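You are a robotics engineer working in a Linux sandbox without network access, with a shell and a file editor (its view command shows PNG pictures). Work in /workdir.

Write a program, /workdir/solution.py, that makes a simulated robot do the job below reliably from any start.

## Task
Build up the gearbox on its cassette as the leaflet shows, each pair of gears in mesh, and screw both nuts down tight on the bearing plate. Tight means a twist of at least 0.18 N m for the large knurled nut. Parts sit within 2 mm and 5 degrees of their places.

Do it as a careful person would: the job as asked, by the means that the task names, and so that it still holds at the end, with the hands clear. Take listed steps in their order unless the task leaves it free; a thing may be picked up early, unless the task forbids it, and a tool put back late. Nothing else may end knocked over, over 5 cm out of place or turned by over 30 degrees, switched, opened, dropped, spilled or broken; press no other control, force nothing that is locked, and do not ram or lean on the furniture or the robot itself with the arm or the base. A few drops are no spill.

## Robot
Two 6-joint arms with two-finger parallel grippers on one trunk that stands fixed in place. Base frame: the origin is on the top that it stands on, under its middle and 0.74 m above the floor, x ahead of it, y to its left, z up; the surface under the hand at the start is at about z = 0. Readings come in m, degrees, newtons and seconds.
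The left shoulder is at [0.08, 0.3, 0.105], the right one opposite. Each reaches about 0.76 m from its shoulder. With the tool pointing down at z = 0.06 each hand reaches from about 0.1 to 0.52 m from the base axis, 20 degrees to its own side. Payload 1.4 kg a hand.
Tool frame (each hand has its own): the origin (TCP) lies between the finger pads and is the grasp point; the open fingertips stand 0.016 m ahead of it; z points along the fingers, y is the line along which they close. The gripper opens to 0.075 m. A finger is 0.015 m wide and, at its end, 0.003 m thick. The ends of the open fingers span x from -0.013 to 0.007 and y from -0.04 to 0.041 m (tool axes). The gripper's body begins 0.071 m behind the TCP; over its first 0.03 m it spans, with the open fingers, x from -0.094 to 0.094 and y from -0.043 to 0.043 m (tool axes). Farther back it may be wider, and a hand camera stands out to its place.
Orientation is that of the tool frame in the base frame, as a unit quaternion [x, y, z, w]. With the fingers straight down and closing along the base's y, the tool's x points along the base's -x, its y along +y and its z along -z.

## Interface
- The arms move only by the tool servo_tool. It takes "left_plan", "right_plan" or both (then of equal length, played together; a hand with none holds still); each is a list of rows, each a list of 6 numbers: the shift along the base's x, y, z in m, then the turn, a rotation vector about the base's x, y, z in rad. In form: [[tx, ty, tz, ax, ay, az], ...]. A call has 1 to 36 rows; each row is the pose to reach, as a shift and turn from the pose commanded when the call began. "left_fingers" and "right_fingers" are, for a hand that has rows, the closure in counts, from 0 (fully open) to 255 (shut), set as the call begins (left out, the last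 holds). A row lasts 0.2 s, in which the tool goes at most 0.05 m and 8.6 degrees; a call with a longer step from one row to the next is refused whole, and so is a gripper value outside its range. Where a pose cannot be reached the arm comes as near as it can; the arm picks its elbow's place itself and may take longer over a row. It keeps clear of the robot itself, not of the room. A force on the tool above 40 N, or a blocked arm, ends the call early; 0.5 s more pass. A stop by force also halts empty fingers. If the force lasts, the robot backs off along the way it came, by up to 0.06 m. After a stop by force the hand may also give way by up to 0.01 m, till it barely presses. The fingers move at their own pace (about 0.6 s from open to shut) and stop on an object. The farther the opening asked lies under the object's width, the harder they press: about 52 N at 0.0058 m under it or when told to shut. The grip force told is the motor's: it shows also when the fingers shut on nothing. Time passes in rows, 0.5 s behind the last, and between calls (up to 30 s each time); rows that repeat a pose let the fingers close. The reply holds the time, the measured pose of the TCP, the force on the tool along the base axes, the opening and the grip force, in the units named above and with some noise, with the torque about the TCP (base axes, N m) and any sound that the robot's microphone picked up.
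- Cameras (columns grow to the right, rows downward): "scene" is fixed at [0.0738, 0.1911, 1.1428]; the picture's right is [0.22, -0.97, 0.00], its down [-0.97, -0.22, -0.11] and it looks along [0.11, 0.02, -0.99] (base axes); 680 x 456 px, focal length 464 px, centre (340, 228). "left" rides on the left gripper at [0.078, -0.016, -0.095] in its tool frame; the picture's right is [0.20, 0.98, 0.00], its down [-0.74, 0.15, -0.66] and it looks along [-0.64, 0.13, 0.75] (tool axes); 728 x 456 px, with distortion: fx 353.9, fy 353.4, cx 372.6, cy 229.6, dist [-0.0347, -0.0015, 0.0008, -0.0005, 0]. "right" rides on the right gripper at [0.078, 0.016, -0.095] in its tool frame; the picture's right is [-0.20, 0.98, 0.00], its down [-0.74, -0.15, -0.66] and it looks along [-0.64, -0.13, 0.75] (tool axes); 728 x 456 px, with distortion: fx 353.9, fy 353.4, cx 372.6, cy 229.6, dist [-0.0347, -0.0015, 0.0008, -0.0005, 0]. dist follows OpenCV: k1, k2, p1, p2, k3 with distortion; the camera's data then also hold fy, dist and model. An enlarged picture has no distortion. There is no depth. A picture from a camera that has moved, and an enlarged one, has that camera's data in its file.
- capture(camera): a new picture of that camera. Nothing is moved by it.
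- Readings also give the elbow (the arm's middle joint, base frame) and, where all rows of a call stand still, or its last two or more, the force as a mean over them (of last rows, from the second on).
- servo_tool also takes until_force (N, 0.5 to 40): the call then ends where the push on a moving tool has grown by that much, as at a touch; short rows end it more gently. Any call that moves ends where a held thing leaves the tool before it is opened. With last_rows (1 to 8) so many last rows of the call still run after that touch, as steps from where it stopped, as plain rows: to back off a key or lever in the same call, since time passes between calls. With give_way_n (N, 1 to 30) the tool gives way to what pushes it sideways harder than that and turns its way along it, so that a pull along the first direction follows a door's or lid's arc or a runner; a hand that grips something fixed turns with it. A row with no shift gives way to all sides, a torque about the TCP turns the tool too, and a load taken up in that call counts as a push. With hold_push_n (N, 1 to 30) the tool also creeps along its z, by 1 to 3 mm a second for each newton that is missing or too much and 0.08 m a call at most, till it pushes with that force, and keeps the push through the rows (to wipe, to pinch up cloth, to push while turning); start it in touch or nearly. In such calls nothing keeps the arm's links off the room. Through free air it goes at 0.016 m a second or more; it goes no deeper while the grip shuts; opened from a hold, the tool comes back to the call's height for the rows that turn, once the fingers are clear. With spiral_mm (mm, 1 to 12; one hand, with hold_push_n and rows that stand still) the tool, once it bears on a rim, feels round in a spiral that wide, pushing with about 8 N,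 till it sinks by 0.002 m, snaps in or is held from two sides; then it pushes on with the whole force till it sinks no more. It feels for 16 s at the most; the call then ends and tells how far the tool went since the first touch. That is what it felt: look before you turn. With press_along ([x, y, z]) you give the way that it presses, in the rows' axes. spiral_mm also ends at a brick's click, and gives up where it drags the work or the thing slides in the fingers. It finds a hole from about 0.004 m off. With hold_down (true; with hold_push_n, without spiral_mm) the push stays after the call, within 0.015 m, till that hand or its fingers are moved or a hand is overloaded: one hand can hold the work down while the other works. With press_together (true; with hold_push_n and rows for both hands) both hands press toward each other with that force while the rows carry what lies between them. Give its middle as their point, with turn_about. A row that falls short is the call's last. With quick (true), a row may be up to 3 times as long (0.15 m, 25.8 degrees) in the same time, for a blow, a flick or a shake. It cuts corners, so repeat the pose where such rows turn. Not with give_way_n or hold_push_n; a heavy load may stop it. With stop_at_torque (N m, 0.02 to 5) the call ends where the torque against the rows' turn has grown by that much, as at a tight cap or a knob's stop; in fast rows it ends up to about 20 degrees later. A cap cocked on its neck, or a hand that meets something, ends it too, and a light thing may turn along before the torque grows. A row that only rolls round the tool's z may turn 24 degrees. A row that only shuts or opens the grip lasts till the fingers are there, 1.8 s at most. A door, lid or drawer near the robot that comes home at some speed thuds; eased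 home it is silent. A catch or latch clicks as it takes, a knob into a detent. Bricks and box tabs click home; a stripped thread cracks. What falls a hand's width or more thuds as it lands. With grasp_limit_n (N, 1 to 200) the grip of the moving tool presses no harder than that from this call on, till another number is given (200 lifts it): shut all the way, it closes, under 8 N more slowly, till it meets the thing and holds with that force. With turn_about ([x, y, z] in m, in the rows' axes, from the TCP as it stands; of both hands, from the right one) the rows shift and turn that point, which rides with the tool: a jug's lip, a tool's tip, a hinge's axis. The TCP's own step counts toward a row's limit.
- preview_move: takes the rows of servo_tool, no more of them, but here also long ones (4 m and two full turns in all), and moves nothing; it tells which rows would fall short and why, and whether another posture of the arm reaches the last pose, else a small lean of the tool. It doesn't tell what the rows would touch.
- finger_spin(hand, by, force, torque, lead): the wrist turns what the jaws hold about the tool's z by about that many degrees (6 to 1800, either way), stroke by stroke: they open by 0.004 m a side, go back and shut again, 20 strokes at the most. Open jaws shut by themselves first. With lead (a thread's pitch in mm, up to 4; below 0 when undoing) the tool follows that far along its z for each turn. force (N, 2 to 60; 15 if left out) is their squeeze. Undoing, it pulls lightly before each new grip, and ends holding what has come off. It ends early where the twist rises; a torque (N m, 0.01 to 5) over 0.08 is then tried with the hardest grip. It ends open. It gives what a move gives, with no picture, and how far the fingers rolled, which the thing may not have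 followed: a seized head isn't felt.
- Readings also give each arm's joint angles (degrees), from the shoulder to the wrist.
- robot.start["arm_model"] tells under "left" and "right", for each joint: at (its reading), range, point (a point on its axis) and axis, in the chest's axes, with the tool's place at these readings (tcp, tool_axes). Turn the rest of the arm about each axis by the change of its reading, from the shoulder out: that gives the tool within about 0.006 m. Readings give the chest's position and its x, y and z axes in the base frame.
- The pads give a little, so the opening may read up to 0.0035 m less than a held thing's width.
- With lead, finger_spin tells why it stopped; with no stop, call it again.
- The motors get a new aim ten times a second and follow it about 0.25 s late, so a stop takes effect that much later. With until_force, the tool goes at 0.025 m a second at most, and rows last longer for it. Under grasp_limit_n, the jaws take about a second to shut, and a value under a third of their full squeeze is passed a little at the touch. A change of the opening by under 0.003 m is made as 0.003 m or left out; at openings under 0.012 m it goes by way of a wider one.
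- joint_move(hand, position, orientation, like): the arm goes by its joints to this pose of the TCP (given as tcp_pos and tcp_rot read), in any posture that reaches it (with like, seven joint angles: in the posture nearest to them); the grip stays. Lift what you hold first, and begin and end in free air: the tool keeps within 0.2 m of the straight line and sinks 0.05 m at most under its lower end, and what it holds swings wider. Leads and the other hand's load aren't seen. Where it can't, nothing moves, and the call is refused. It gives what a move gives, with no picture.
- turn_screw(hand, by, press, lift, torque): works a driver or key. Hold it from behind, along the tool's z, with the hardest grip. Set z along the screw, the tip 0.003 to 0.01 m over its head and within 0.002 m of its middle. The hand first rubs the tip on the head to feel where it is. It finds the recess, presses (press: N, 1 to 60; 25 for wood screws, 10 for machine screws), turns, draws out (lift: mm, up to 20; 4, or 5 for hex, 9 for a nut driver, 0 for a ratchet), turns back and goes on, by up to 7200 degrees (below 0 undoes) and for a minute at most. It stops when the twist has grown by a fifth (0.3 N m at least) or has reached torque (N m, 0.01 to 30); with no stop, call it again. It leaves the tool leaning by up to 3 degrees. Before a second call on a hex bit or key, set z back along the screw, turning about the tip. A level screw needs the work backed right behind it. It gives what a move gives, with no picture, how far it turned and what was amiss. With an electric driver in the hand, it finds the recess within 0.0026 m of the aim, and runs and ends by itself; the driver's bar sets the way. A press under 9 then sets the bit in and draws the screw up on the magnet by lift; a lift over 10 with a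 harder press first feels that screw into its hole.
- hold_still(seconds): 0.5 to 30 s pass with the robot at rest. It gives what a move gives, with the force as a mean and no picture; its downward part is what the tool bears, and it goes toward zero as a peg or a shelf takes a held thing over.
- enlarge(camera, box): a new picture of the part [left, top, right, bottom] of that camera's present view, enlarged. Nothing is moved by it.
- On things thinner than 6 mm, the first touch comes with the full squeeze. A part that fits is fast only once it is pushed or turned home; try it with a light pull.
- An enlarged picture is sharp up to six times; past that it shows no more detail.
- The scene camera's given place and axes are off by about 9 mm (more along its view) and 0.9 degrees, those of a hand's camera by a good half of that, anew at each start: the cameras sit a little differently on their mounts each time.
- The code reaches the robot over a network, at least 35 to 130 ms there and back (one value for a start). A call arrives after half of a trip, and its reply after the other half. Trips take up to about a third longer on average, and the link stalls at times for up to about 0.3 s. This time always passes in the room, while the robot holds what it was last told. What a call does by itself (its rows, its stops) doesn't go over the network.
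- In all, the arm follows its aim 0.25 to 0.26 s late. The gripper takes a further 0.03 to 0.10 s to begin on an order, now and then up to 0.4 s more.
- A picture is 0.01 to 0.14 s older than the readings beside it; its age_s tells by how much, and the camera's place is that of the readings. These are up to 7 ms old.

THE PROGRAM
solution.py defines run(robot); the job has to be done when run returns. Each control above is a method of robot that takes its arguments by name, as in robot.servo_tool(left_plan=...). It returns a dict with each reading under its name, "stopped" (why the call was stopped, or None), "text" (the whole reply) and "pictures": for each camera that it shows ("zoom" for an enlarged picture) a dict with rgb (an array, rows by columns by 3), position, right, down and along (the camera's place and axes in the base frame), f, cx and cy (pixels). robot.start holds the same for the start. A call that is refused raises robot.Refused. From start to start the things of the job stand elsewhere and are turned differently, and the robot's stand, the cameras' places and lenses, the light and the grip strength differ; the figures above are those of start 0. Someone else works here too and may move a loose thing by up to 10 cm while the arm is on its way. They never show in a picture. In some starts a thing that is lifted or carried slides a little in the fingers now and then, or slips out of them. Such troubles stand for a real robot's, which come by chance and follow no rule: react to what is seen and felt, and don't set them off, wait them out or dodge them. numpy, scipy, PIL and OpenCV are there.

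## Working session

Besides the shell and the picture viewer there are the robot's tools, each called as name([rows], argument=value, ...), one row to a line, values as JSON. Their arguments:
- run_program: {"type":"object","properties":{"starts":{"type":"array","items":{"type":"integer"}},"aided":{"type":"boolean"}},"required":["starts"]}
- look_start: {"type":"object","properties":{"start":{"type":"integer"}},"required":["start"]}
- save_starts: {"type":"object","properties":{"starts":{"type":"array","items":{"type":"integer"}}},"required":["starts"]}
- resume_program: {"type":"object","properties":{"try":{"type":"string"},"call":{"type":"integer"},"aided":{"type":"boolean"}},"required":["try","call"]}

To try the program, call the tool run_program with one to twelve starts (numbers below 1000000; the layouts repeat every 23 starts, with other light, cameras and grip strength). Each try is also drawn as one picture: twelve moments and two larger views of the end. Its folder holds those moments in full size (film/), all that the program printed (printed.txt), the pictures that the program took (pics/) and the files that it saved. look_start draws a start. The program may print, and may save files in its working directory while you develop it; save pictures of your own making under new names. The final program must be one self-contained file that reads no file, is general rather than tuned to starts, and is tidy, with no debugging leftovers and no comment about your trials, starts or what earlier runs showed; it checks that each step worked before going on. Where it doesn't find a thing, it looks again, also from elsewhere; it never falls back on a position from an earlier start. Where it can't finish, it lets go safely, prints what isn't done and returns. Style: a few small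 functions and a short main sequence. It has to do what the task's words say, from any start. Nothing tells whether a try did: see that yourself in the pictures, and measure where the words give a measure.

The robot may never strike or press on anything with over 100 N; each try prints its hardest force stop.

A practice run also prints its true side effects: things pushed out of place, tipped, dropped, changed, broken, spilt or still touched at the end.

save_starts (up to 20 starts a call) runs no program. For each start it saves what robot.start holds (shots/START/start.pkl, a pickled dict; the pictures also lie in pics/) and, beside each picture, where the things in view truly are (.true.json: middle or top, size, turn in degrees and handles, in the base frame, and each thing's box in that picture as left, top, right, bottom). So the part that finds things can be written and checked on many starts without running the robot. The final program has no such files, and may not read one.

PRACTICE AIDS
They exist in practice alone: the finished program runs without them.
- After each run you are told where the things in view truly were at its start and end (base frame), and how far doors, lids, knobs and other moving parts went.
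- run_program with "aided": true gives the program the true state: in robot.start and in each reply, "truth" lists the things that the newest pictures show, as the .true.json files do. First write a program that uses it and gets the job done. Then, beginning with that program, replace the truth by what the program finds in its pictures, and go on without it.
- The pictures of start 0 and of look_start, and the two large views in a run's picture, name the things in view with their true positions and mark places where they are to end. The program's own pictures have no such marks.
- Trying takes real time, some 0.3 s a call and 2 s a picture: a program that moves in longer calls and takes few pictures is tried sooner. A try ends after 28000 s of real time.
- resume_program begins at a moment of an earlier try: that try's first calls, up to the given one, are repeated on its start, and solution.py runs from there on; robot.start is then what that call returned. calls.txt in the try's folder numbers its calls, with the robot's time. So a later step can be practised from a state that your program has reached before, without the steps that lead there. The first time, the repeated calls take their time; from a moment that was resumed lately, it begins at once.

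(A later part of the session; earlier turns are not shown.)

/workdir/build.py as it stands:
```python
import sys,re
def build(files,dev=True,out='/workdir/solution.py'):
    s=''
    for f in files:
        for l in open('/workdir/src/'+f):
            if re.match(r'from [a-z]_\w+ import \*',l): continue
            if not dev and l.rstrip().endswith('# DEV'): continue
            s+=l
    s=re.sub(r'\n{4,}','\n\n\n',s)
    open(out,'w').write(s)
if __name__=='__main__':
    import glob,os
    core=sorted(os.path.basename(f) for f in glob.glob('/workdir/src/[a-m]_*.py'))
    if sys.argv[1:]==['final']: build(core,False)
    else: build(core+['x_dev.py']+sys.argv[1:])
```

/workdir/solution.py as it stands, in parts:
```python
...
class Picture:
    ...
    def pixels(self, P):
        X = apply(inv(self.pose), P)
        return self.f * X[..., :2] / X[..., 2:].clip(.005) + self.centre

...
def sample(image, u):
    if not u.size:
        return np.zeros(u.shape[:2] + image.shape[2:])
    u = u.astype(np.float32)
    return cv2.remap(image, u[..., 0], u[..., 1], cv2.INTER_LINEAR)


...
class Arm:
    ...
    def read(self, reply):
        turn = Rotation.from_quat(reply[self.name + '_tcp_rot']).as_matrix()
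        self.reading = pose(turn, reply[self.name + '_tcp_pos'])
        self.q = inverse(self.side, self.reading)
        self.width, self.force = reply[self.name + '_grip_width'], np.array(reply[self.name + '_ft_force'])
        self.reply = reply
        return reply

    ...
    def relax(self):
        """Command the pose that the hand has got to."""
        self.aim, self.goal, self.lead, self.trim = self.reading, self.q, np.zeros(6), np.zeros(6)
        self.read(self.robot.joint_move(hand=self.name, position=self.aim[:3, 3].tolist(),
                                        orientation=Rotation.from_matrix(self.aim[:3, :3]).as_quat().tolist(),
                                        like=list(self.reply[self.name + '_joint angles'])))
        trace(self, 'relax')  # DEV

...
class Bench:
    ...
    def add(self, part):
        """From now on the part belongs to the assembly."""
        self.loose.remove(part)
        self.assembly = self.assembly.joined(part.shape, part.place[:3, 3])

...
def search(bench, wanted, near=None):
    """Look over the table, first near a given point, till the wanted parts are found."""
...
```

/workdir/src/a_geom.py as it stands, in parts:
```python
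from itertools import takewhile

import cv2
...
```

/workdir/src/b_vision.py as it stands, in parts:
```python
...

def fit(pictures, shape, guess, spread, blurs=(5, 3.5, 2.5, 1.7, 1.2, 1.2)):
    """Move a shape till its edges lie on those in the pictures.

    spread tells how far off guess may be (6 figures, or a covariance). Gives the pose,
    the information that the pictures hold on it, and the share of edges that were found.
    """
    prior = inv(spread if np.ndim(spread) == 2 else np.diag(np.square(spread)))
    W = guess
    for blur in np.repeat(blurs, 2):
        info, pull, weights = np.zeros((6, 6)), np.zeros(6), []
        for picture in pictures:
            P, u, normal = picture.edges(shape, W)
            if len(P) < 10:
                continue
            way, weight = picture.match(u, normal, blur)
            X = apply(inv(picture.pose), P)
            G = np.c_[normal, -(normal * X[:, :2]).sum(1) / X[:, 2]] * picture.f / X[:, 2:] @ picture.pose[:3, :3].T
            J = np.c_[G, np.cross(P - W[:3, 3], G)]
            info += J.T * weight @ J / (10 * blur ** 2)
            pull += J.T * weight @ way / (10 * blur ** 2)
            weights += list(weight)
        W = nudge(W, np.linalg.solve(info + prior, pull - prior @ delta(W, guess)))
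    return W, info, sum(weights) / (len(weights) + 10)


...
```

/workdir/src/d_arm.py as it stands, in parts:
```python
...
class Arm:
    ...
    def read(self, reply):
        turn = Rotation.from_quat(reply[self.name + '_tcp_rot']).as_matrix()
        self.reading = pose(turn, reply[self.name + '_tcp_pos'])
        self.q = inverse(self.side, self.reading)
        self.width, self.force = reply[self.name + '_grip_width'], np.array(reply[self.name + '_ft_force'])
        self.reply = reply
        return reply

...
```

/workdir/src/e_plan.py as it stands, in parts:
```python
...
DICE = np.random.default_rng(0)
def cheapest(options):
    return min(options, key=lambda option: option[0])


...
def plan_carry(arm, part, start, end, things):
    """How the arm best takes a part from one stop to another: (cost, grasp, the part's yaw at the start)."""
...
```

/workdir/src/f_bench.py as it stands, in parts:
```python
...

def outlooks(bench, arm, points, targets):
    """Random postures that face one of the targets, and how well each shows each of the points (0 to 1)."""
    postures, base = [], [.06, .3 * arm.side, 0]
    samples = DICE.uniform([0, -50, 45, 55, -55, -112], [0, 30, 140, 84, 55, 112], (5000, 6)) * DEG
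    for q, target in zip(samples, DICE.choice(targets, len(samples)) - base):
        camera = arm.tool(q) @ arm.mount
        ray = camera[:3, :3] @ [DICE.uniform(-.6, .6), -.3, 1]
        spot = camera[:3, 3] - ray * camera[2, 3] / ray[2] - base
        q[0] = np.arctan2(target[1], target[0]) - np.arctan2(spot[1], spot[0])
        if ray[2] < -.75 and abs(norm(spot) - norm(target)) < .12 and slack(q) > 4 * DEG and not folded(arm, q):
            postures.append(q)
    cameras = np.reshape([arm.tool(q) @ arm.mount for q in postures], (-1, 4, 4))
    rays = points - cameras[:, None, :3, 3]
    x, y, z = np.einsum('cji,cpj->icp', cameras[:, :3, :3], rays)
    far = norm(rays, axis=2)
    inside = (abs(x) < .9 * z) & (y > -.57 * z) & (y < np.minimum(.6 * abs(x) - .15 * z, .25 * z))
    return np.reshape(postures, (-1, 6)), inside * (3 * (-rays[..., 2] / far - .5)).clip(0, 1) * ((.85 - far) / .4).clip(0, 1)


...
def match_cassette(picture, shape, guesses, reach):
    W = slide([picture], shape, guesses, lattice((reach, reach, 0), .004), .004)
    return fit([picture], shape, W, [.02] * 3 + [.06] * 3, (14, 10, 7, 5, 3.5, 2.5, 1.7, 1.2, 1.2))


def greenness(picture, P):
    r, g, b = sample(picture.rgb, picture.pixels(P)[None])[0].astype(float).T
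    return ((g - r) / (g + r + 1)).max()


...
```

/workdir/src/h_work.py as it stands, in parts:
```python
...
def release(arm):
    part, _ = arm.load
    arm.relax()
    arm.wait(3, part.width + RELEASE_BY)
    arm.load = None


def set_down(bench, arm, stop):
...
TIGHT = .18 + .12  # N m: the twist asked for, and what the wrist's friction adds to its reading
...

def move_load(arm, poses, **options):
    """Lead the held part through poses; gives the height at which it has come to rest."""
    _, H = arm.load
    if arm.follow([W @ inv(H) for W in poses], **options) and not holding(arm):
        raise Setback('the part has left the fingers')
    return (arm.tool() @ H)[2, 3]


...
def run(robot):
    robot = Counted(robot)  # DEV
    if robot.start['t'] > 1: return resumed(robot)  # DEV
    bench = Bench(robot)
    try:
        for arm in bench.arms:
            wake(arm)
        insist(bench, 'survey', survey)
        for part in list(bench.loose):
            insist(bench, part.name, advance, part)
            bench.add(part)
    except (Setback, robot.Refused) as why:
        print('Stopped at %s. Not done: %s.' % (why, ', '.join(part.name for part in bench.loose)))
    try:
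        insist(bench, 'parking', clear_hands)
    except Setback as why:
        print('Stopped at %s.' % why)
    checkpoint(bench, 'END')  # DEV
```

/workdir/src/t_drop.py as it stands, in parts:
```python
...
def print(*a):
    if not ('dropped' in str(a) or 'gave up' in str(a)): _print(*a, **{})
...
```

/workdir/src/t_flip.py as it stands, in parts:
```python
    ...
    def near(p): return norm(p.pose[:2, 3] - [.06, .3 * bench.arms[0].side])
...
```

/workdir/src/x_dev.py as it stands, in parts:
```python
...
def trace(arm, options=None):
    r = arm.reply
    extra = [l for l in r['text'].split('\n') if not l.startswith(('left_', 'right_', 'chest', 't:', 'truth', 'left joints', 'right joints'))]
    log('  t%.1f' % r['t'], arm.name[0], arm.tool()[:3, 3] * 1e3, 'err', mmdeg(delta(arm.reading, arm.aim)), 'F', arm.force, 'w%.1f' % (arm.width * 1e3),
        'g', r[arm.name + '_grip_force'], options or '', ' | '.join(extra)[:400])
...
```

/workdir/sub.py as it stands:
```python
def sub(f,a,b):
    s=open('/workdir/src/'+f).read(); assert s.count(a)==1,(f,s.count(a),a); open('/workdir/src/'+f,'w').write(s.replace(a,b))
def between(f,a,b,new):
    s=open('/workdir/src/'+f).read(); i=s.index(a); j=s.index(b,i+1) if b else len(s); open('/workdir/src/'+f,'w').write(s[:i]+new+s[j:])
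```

View /workdir/view/n1.png

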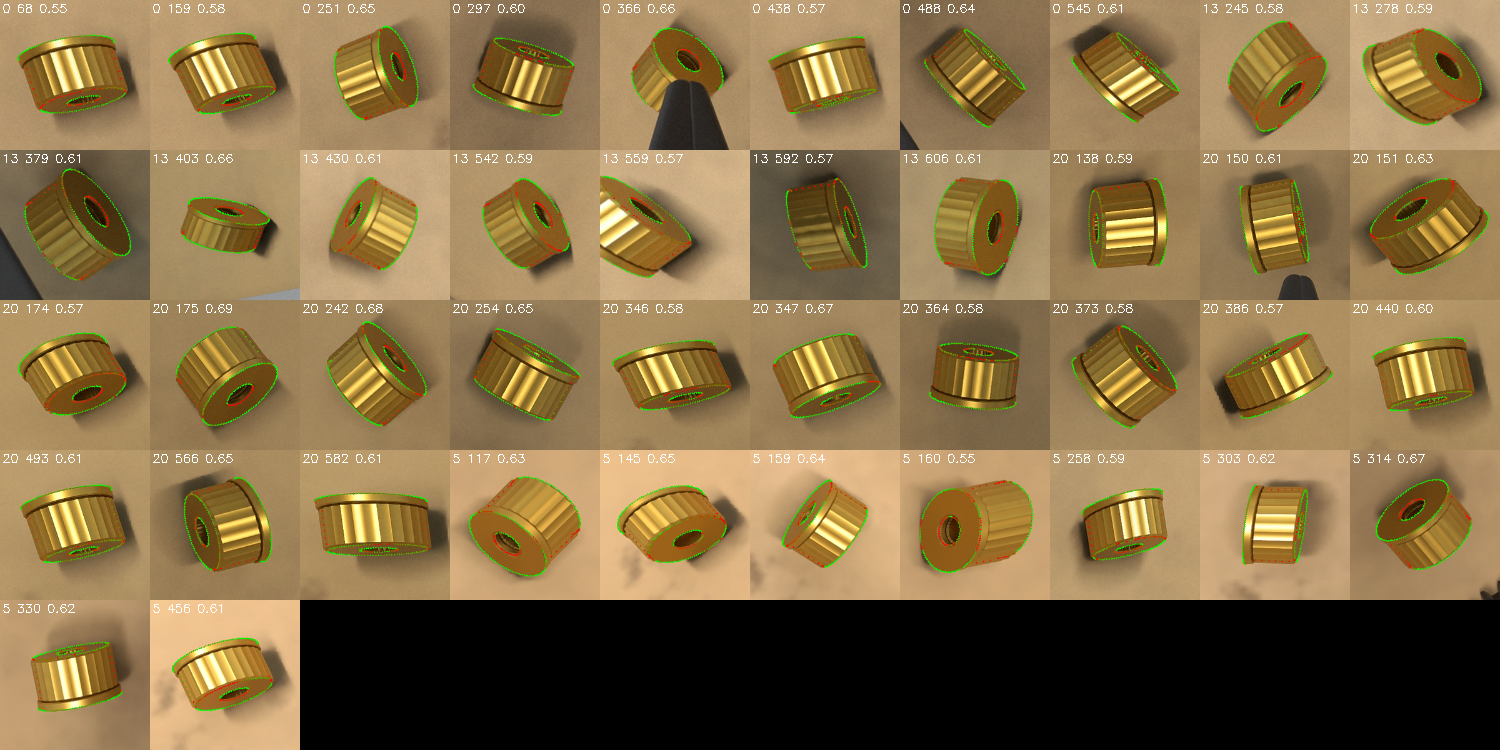

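run_program(starts=[0,13,20,5])

```text
start 0: the program ran to its end; ended at 381 s after 203 calls; force stops 0; side effects: none; picture: runs/046_start0/film.png
truly, at the start (base frame, m): ball bearing middle [0.159, 0.415, 0.005], turned -167.0 degrees; ball bearing middle [0.274, 0.02, 0.005], turned 62.0 degrees; input shaft middle [0.365, 0.303, 0.054], turned -17.0 degrees; output shaft middle [0.446, 0.334, 0.059], turned -115.0 degrees; white banded output gear middle [0.44, 0.036, 0.01], turned -121.0 degrees; yellow banded output gear middle [0.18, -0.101, 0.01], turned 68.0 degrees; yellow banded input gear middle [0.461, 0.164, 0.01], turned -123.0 degrees; red banded output gear middle [0.383, -0.112, 0.01], turned 109.0 degrees; red banded input gear middle [0.443, 0.515, 0.01], turned -26.0 degrees; blue banded output gear middle [0.175, 0.208, 0.01], turned -126.0 degrees; bearing plate middle [0.552, -0.146, 0.006], turned -97.0 degrees; large knurled nut middle [0.371, 0.439, 0.008], turned -44.0 degrees; large knurled nut middle [0.329, -0.041, 0.008], turned 131.0 degrees; shaft block middle [0.457, 0.359, 0.012], turned -115.0 degrees; gearbox leaflet middle [0.623, 0.217, 0.133], turned -93.0 degrees; blue relay middle [0.294, 0.608, 0.022], turned -90.0 degrees
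truly, at the end (base frame, m): ball bearing middle [0.274, 0.02, 0.005], turned 62.0 degrees; input shaft middle [0.365, 0.303, 0.054], turned -17.0 degrees; output shaft middle [0.446, 0.334, 0.059], turned -115.0 degrees; white banded output gear middle [0.44, 0.036, 0.01], turned -121.0 degrees; yellow banded output gear middle [0.18, -0.101, 0.01], turned 68.0 degrees; yellow banded input gear middle [0.461, 0.164, 0.01], turned -123.0 degrees; red banded output gear middle [0.383, -0.112, 0.01], turned 109.0 degrees; red banded input gear middle [0.443, 0.515, 0.01], turned -26.0 degrees; blue banded output gear middle [0.175, 0.208, 0.01], turned -126.0 degrees; blue banded input gear middle [0.263, 0.317, 0.01], turned 33.0 degrees; bearing plate middle [0.552, -0.146, 0.006], turned -97.0 degrees; large knurled nut middle [0.373, 0.5, 0.008], turned -41.0 degrees; large knurled nut middle [0.161, 0.044, 0.013], turned -139.0 degrees
TUMBLE nut 80 2.2 [0.16 0.04]
TUMBLE nut 80 1.6 [0.26 0.51]
tumble failed the part is not where it was
FOUND nut 0

start 13: the program ran to its end; ended at 886 s after 683 calls; force stops 0; side effects: none; picture: runs/046_start13/film.png
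truly, at the start (base frame, m): ball bearing middle [0.12, -0.091, 0.005], turned 42.0 degrees; ball bearing middle [0.369, -0.394, 0.005], turned 79.0 degrees; input shaft middle [0.222, -0.259, 0.054], turned 104.0 degrees; output shaft middle [0.415, -0.249, 0.059], turned -98.0 degrees; white banded output gear middle [0.119, -0.517, 0.01], turned 12.0 degrees; yellow banded output gear middle [0.158, -0.728, 0.01], turned 72.0 degrees; yellow banded input gear middle [0.205, -0.012, 0.01], turned -160.0 degrees; red banded input gear middle [0.368, -0.031, 0.01], turned -52.0 degrees; blue banded output gear middle [0.144, -0.199, 0.01], turned -167.0 degrees; blue banded input gear middle [0.223, -0.168, 0.01], turned -16.0 degrees; bearing plate middle [0.307, -0.624, 0.006], turned 127.0 degrees; large knurled nut middle [0.394, -0.308, 0.008], turned -73.0 degrees; large knurled nut middle [0.387, -0.453, 0.008], turned -47.0 degrees; shaft block middle [0.418, -0.222, 0.012], turned -98.0 degrees; fuse panel leaflet middle [0.541, 0.288, 0.133], turned -90.0 degrees; gearbox leaflet middle [0.578, -0.375, 0.133], turned -88.0 degrees
truly, at the end (base frame, m): ball bearing middle [0.12, -0.091, 0.005], turned 42.0 degrees; ball bearing middle [0.369, -0.394, 0.005], turned 79.0 degrees; input shaft middle [0.222, -0.259, 0.054], turned 104.0 degrees; output shaft middle [0.415, -0.249, 0.059], turned -98.0 degrees; white banded output gear middle [0.119, -0.517, 0.01], turned 12.0 degrees; yellow banded output gear middle [0.158, -0.728, 0.01], turned 72.0 degrees; yellow banded input gear middle [0.205, -0.012, 0.01], turned -160.0 degrees; red banded output gear middle [0.151, -0.384, 0.01], turned -61.0 degrees; red banded input gear middle [0.368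, -0.031, 0.01], turned -52.0 degrees; blue banded output gear middle [0.144, -0.199, 0.01], turned -167.0 degrees; blue banded input gear middle [0.223, -0.168, 0.01], turned -16.0 degrees; bearing plate middle [0.307, -0.624, 0.006], turned 127.0 degrees; large knurled nut middle [0.236, -0.077, 0.008], turned -96.0 degrees; large knurled nut middle [0.155, -0.634, 0.008], turned -66.0 degrees
TUMBLE nut 80 1.8 [ 0.23 -0.08]
TUMBLE nut 80 1.5 [ 0.17 -0.64]
FOUND nut 93
FOUND nut 0
FOUND nut 180
nut: the part is not where it was; trying again
FOUND nut 93
FOUND nut 0

start 20: the program ran to its end; ended at 385 s after 430 calls; force stops 0; side effects: none; picture: runs/046_start20/film.png
truly, at the start (base frame, m): ball bearing middle [0.354, 0.496, 0.005], turned 67.0 degrees; ball bearing middle [0.146, 0.089, 0.005], turned -94.0 degrees; input shaft middle [0.44, 0.318, 0.054], turned 131.0 degrees; output shaft middle [0.415, 0.198, 0.059], turned -102.0 degrees; white banded output gear middle [0.335, -0.114, 0.01], turned -95.0 degrees; yellow banded output gear middle [0.341, -0.283, 0.01], turned 163.0 degrees; yellow banded input gear middle [0.423, 0.408, 0.01], turned 69.0 degrees; red banded output gear middle [0.192, 0.017, 0.01], turned -43.0 degrees; red banded input gear middle [0.25, 0.255, 0.01], turned -23.0 degrees; blue banded output gear middle [0.197, -0.073, 0.01], turned -118.0 degrees; blue banded input gear middle [0.295, 0.331, 0.01], turned 102.0 degrees; bearing plate middle [0.452, 0.034, 0.006], turned -58.0 degrees; large knurled nut middle [0.204, 0.34, 0.008], turned 140.0 degrees; large knurled nut middle [0.196, 0.103, 0.008], turned 99.0 degrees; shaft block middle [0.42, 0.225, 0.012], turned -102.0 degrees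; gearbox leaflet middle [0.631, 0.108, 0.133], turned -90.0 degrees
truly, at the end (base frame, m): ball bearing middle [0.354, 0.496, 0.005], turned 67.0 degrees; ball bearing middle [0.146, 0.089, 0.005], turned -94.0 degrees; input shaft middle [0.44, 0.318, 0.054], turned 131.0 degrees; output shaft middle [0.415, 0.198, 0.059], turned -102.0 degrees; white banded output gear middle [0.335, -0.114, 0.01], turned -95.0 degrees; yellow banded output gear middle [0.341, -0.283, 0.01], turned 163.0 degrees; yellow banded input gear middle [0.423, 0.408, 0.01], turned 69.0 degrees; red banded output gear middle [0.192, 0.017, 0.01], turned -43.0 degrees; red banded input gear middle [0.251, 0.254, 0.01], turned -22.0 degrees; blue banded output gear middle [0.197, -0.073, 0.01], turned -118.0 degrees; blue banded input gear middle [0.295, 0.331, 0.01], turned 102.0 degrees; bearing plate middle [0.452, 0.034, 0.006], turned -58.0 degrees; large knurled nut middle [0.176, 0.469, 0.008], turned 31.0 degrees; large knurled nut middle [0.174, 0.384, 0.008], turned -94.0 degrees
TUMBLE nut 80 1.6 [0.18 0.47]
TUMBLE nut 80 1.2 [0.16 0.25]
FOUND nut 93
FOUND nut 93
FOUND nut 0
FOUND nut 93
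FOUND nut 0

start 5: the program ran to its end; ended at 415 s after 266 calls; force stops 0; side effects: none; picture: runs/046_start5/film.png
truly, at the start (base frame, m): ball bearing middle [0.202, -0.034, 0.005], turned 170.0 degrees; ball bearing middle [0.422, 0.361, 0.005], turned -72.0 degrees; output shaft middle [0.413, 0.149, 0.059], turned -72.0 degrees; white banded output gear middle [0.131, 0.087, 0.01], turned -113.0 degrees; yellow banded output gear middle [0.302, -0.087, 0.01], turned -105.0 degrees; yellow banded input gear middle [0.438, 0.46, 0.01], turned 110.0 degrees; red banded output gear middle [0.399, -0.199, 0.01], turned 15.0 degrees; red banded input gear middle [0.363, 0.277, 0.01], turned -77.0 degrees; blue banded output gear middle [0.198, -0.207, 0.01], turned -169.0 degrees; blue banded input gear middle [0.259, 0.317, 0.01], turned -72.0 degrees; bearing plate middle [0.453, -0.058, 0.006], turned 95.0 degrees; large knurled nut middle [0.428, 0.074, 0.008], turned -43.0 degrees; shaft block middle [0.405, 0.175, 0.012], turned -72.0 degrees; gearbox leaflet middle [0.602, 0.199, 0.133], turned -89.0 degrees; blue relay middle [0.294, 0.558, 0.022], turned -90.0 degrees; ignition module middle [0.377, 0.598, 0.031], turned -90.0 degrees
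truly, at the end (base frame, m): ball bearing middle [0.202, -0.034, 0.005], turned 170.0 degrees; ball bearing middle [0.422, 0.361, 0.005], turned -72.0 degrees; input shaft middle [0.178, 0.178, 0.054], turned -29.0 degrees; output shaft middle [0.413, 0.149, 0.059], turned -72.0 degrees; white banded output gear middle [0.131, 0.087, 0.01], turned -113.0 degrees; yellow banded output gear middle [0.302, -0.087, 0.01], turned -105.0 degrees; yellow banded input gear middle [0.438, 0.46, 0.01], turned 110.0 degrees; red banded output gear middle [0.399, -0.199, 0.01], turned 15.0 degrees; red banded input gear middle [0.363, 0.277, 0.01], turned -77.0 degrees; blue banded output gear middle [0.198, -0.207, 0.01], turned -169.0 degrees; blue banded input gear middle [0.259, 0.317, 0.01], turned -72.0 degrees; bearing plate middle [0.453, -0.058, 0.006], turned 95.0 degrees; large knurled nut middle [0.177, 0.436, 0.008], turned 69.0 degrees; large knurled nut middle [0.264, 0.405, 0.008], turned -49.0 degrees
TUMBLE nut 80 2.1 [0.18 0.44]
TUMBLE nut 80 1.6 [0.26 0.41]
FOUND nut 93
FOUND nut 0
FOUND nut 93
FOUND nut 0
```

```bash
cd /workdir && python3 - <<'E'
from sub import *
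sub('a_geom.py',"from itertools import takewhile\n",'''"""Builds up the gearbox on its cassette, and screws both nuts down tight.

The nearer arm is calibrated on the cassette with its own camera, and the parts are found by fitting
their edges to its pictures. Each part is then taken, measured in the fingers, put on in the order
of the leaflet, and looked at in its place. The main sequence is run(), at the end.
"""
from itertools import takewhile
''')
sub('h_work.py',"""    arm.relax()
    return np.mean(sorted(twists)[-4:]) > TIGHT
""","""    arm.relax()
    twist = np.mean(sorted(twists)[-4:])
    print('nut: the wrist feels a twist of %.2f N m' % twist)
    return twist > TIGHT
""")
sub('h_work.py',"""            bench.add(part)
    except""","""            bench.add(part)
        print('All parts are in their places, and both nuts are tight.')
    except""")
E
cat > dev/lint.py <<'E'
import ast,builtins,re,sys
src=open('/workdir/solution.py').read(); t=ast.parse(src)
top=set()
for n in t.body:
    if isinstance(n,(ast.FunctionDef,ast.ClassDef)): top.add(n.name)
    elif isinstance(n,(ast.Import,ast.ImportFrom)): top|={a.asname or a.name for a in n.names}
    else: top|={x.id for x in ast.walk(n) if isinstance(x,ast.Name) and isinstance(x.ctx,ast.Store)}
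def stores(f):
    s={x.id for x in ast.walk(f) if isinstance(x,ast.Name) and isinstance(x.ctx,ast.Store)}
    s|={x.arg for x in ast.walk(f) if isinstance(x,ast.arg)}
    s|={x.name for x in ast.walk(f) if isinstance(x,(ast.FunctionDef,ast.ExceptHandler)) and x.name}
    return s
loads=lambda f:{x.id for x in ast.walk(f) if isinstance(x,ast.Name) and isinstance(x.ctx,ast.Load)}
funcs=[n for n in t.body if isinstance(n,ast.FunctionDef)]+[m for n in t.body if isinstance(n,ast.ClassDef) for m in n.body if isinstance(m,ast.FunctionDef)]
for f in funcs:
    u=loads(f)-stores(f)-top-set(dir(builtins))
    if u: print('undefined',f.name,u)
    v=stores(f)-loads(f)-{'_',f.name,'self'}
    if v: print('unused local',f.name,v)
print('unused top',top-loads(t)-{'run'})
attrs={x.attr for x in ast.walk(t) if isinstance(x,ast.Attribute) and isinstance(x.ctx,ast.Load)}
print('unused attrs',{x.attr for x in ast.walk(t) if isinstance(x,ast.Attribute) and isinstance(x.ctx,ast.Store)}-attrs,{f.name for f in funcs if f.name not in top}-attrs)
print('lines',src.count('\n'),'longest',max(map(len,src.split('\n'))),'longest fn',sorted((f.end_lineno-f.lineno+1,f.name) for f in funcs)[-4:])
print([l for l in src.split('\n') if re.search(r'DEV|open\(|pickle|truth|trial|start \d|run \d',l)])
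E
python3 build.py final && python3 dev/lint.py && tail -45 solution.py
```

```text
unused local line_up {'score'}
unused local outlooks {'bench'}
unused local greenness {'b'}
unused top set()
unused attrs {'force'} {'__init__'}
lines 1503 longest 140 longest fn [(23, 'fit'), (25, 'play'), (28, 'choose'), (37, 'route')]
[]
    for _ in range(10):
        try:
            recover(bench)
            if step(bench, *things):
                return
        except (Setback, bench.arms[0].robot.Refused) as why:
            print('%s: %s; trying again' % (what, why))
            for arm in bench.arms:
                arm.mishaps.append(arm.q)
    raise Setback('%s: too many tries' % what)


def survey(bench):
    """Find the cassette, calibrate the nearer arm on it, and look for the leaflet and all parts."""
    if bench.cassette is None:
        find_cassette(bench)
    pictures = calibrate(bench, bench.arms[0])
    if not bench.furniture:
        find_leaflet(bench, pictures)
    search(bench, bench.loose)
    bench.surveyed = True
    return True


def clear_hands(bench):
    bench.park()
    return True


def run(robot):
    bench = Bench(robot)
    try:
        for arm in bench.arms:
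            wake(arm)
        insist(bench, 'survey', survey)
        for part in list(bench.loose):
            insist(bench, part.name, advance, part)
            bench.add(part)
        print('All parts are in their places, and both nuts are tight.')
    except (Setback, robot.Refused) as why:
        print('Stopped at %s. Not done: %s.' % (why, ', '.join(part.name for part in bench.loose)))
    try:
        insist(bench, 'parking', clear_hands)
    except Setback as why:
        print('Stopped at %s.' % why)
```

```bash
cd /workdir && python3 - <<'E'
from sub import *
sub('d_arm.py',"""        self.width, self.force = reply[self.name + '_grip_width'], np.array(reply[self.name + '_ft_force'])
        self.reply = reply
""","""        self.width, self.reply = reply[self.name + '_grip_width'], reply
""")
sub('x_dev.py',"'F', arm.force,","'F', np.array(r[arm.name + '_ft_force']),")
sub('f_bench.py',"    r, g, b = sample(picture.rgb, picture.pixels(P)[None])","    r, g, _ = sample(picture.rgb, picture.pixels(P)[None])")
import re,glob
for f in glob.glob('src/*.py'):
    s=open(f).read(); t=s.replace('outlooks(bench, arm,','outlooks(arm,')
    if t!=s: open(f,'w').write(t); print(f)
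E
python3 build.py final && python3 dev/lint.py; awk 'length>124 {print FILENAME": "FNR": "$0}' solution.py
```

```text
src/f_bench.py
src/g_find.py
unused local line_up {'score'}
unused top set()
unused attrs set() {'__init__'}
lines 1502 longest 140 longest fn [(23, 'fit'), (25, 'play'), (28, 'choose'), (37, 'route')]
[]
solution.py: 384:     rings=[(0, 0, r, z) for r, z in ((5.9, 1.5), (11.1, 35), (11.1, 40.5), (7.4, 40.5), (7.4, 96.3), (5.9, 97.8), (4.4, 109))],
solution.py: 411:                  rings=[(0, 0, teeth - 2.5, 9), (0, 0, hub, 18.5), (0, 0, bore, 19), (0, 0, teeth - 3, 0), (0, 0, bore + .4, 0)],
solution.py: 420:         self.grips = [(self.width, self.tip), (shape.size()[0], .0045) if 'gear' in name else (self.width, .55 * shape.size()[2])]
solution.py: 768:         shifts = DICE.normal([0, 0, -.01, 0, 0, 0], [.03, .03, .02, .06, .06, .15], (len(vias), 6)) * DICE.random((len(vias), 1))
solution.py: 786:     return any(shape.distance(apply(inv(W) @ V, other.middle()[None]))[0] < .002 for (shape, W), (other, V) in ((a, b), (b, a)))
solution.py: 869:     return np.reshape(postures, (-1, 6)), inside * (3 * (-rays[..., 2] / far - .5)).clip(0, 1) * ((.85 - far) / .4).clip(0, 1)
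solution.py: 1013:     """Whether a find is well in view and has the right colours; tumbled parts are not sought among other people's things."""
solution.py: 1026:     W, _, score = fit([picture], shape, W, [.005, .005, doubt, .005, .005, max(turns) + 1e-5], (7, 5, 3.5, 2.5, 1.7, 1.2, 1.2))
solution.py: 1068:     W, _, score = fit([picture], bench.assembly, bench.cassette, [.003] * 3 + [.005] * 3, (10, 7, 5, 3.5, 2.5, 1.7, 1.2, 1.2))
solution.py: 1194:         return cheapest([(np.inf,) + (None,) * 4] + [(*plan_carry(main, part, start, stop, things), main, stop) for stop in stops])
solution.py: 1309: MESH = [(.006, 0), (.004, 0), (.002, .5), (0, 1), (-.001, 1), (-.002, .5), (-.003, 0), (-.004, -.5), (-.005, -1), (-.005, -1), (-.006, -.5),
```

```bash
cd /workdir && python3 - <<'E'
from sub import *
sub('c_parts.py',"    rings=[(0, 0, r, z) for r, z in ((5.9, 1.5), (11.1, 35), (11.1, 40.5), (7.4, 40.5), (7.4, 96.3), (5.9, 97.8), (4.4, 109))],","    rings=[(0, 0, r, z)\n           for r, z in ((5.9, 1.5), (11.1, 35), (11.1, 40.5), (7.4, 40.5), (7.4, 96.3), (5.9, 97.8), (4.4, 109))],")
sub('c_parts.py',"(0, 0, bore, 19), (0, 0, teeth - 3, 0),","(0, 0, bore, 19),\n                        (0, 0, teeth - 3, 0),")
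sub('c_parts.py',"        self.grips = [(self.width, self.tip), (shape","        self.grips = [(self.width, self.tip),\n                      (shape")
sub('e_plan.py',"""        shifts = DICE.normal([0, 0, -.01, 0, 0, 0], [.03, .03, .02, .06, .06, .15], (len(vias), 6)) * DICE.random((len(vias), 1))
""","""        shifts = DICE.normal([0, 0, -.01, 0, 0, 0], [.03, .03, .02, .06, .06, .15], (len(vias), 6))
        shifts *= DICE.random((len(vias), 1))
""")
sub('f_bench.py',"< .002 for (shape, W), (other, V) in","< .002\n               for (shape, W), (other, V) in")
sub('f_bench.py',"""    return np.reshape(postures, (-1, 6)), inside * (3 * (-rays[..., 2] / far - .5)).clip(0, 1) * ((.85 - far) / .4).clip(0, 1)
""","""    steep, near = 3 * (-rays[..., 2] / far - .5), (.85 - far) / .4
    return np.reshape(postures, (-1, 6)), inside * steep.clip(0, 1) * near.clip(0, 1)
""")
sub('g_find.py','''"""Whether a find is well in view and has the right colours; tumbled parts are not sought among other people's things."""''','''"""Whether a find is well in view, has the right colours, and does not lie tumbled among other people's things."""''')
sub('b_vision.py',"def fit(pictures, shape, guess, spread, blurs=(5, 3.5, 2.5, 1.7, 1.2, 1.2)):","BLURS = (14, 10, 7, 5, 3.5, 2.5, 1.7, 1.2, 1.2)  # pixels, from a rough fit to a fine one\n\n\ndef fit(pictures, shape, guess, spread, blurs=BLURS[3:]):")
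import glob
for f in glob.glob('src/[f-h]*.py'):
    s=open(f).read(); t=s.replace('(14, 10, 7, 5, 3.5, 2.5, 1.7, 1.2, 1.2)','BLURS').replace('(10, 7, 5, 3.5, 2.5, 1.7, 1.2, 1.2)','BLURS[1:]').replace('(7, 5, 3.5, 2.5, 1.7, 1.2, 1.2)','BLURS[2:]')
    if t!=s: open(f,'w').write(t); print(f)
sub('h_work.py',"""        return cheapest([(np.inf,) + (None,) * 4] + [(*plan_carry(main, part, start, stop, things), main, stop) for stop in stops])
""","""        carries = [(*plan_carry(main, part, start, stop, things), main, stop) for stop in stops]
        return cheapest([(np.inf, None, None, None, None)] + carries)
""")
between('h_work.py',"MESH = [","\n\n\ndef move_load","""MESH = [(.006, 0), (.004, 0), (.002, .5), (0, 1), (-.001, 1), (-.002, .5), (-.003, 0), (-.004, -.5), (-.005, -1),
        (-.005, -1), (-.006, -.5), (-.007, 0), (-.008, .5), (-.008, .5), (-.008, -.2), (-.008, 0)]""")
E
(cd dev && python3 k2.py 0 | tail -4); python3 build.py final && python3 dev/lint.py; rm -rf old/src_047; cp -r src old/src_047
```

```text
src/f_bench.py
src/g_find.py
nut: the wrist feels a twist of 0.40 N m
nut 94 697 6.5
nut: the wrist feels a twist of 0.40 N m
nut 94 920 6.3
unused local line_up {'score'}
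unused top set()
unused attrs set() {'__init__'}
lines 1512 longest 124 longest fn [(23, 'fit'), (25, 'play'), (29, 'choose'), (38, 'route')]
[]
```

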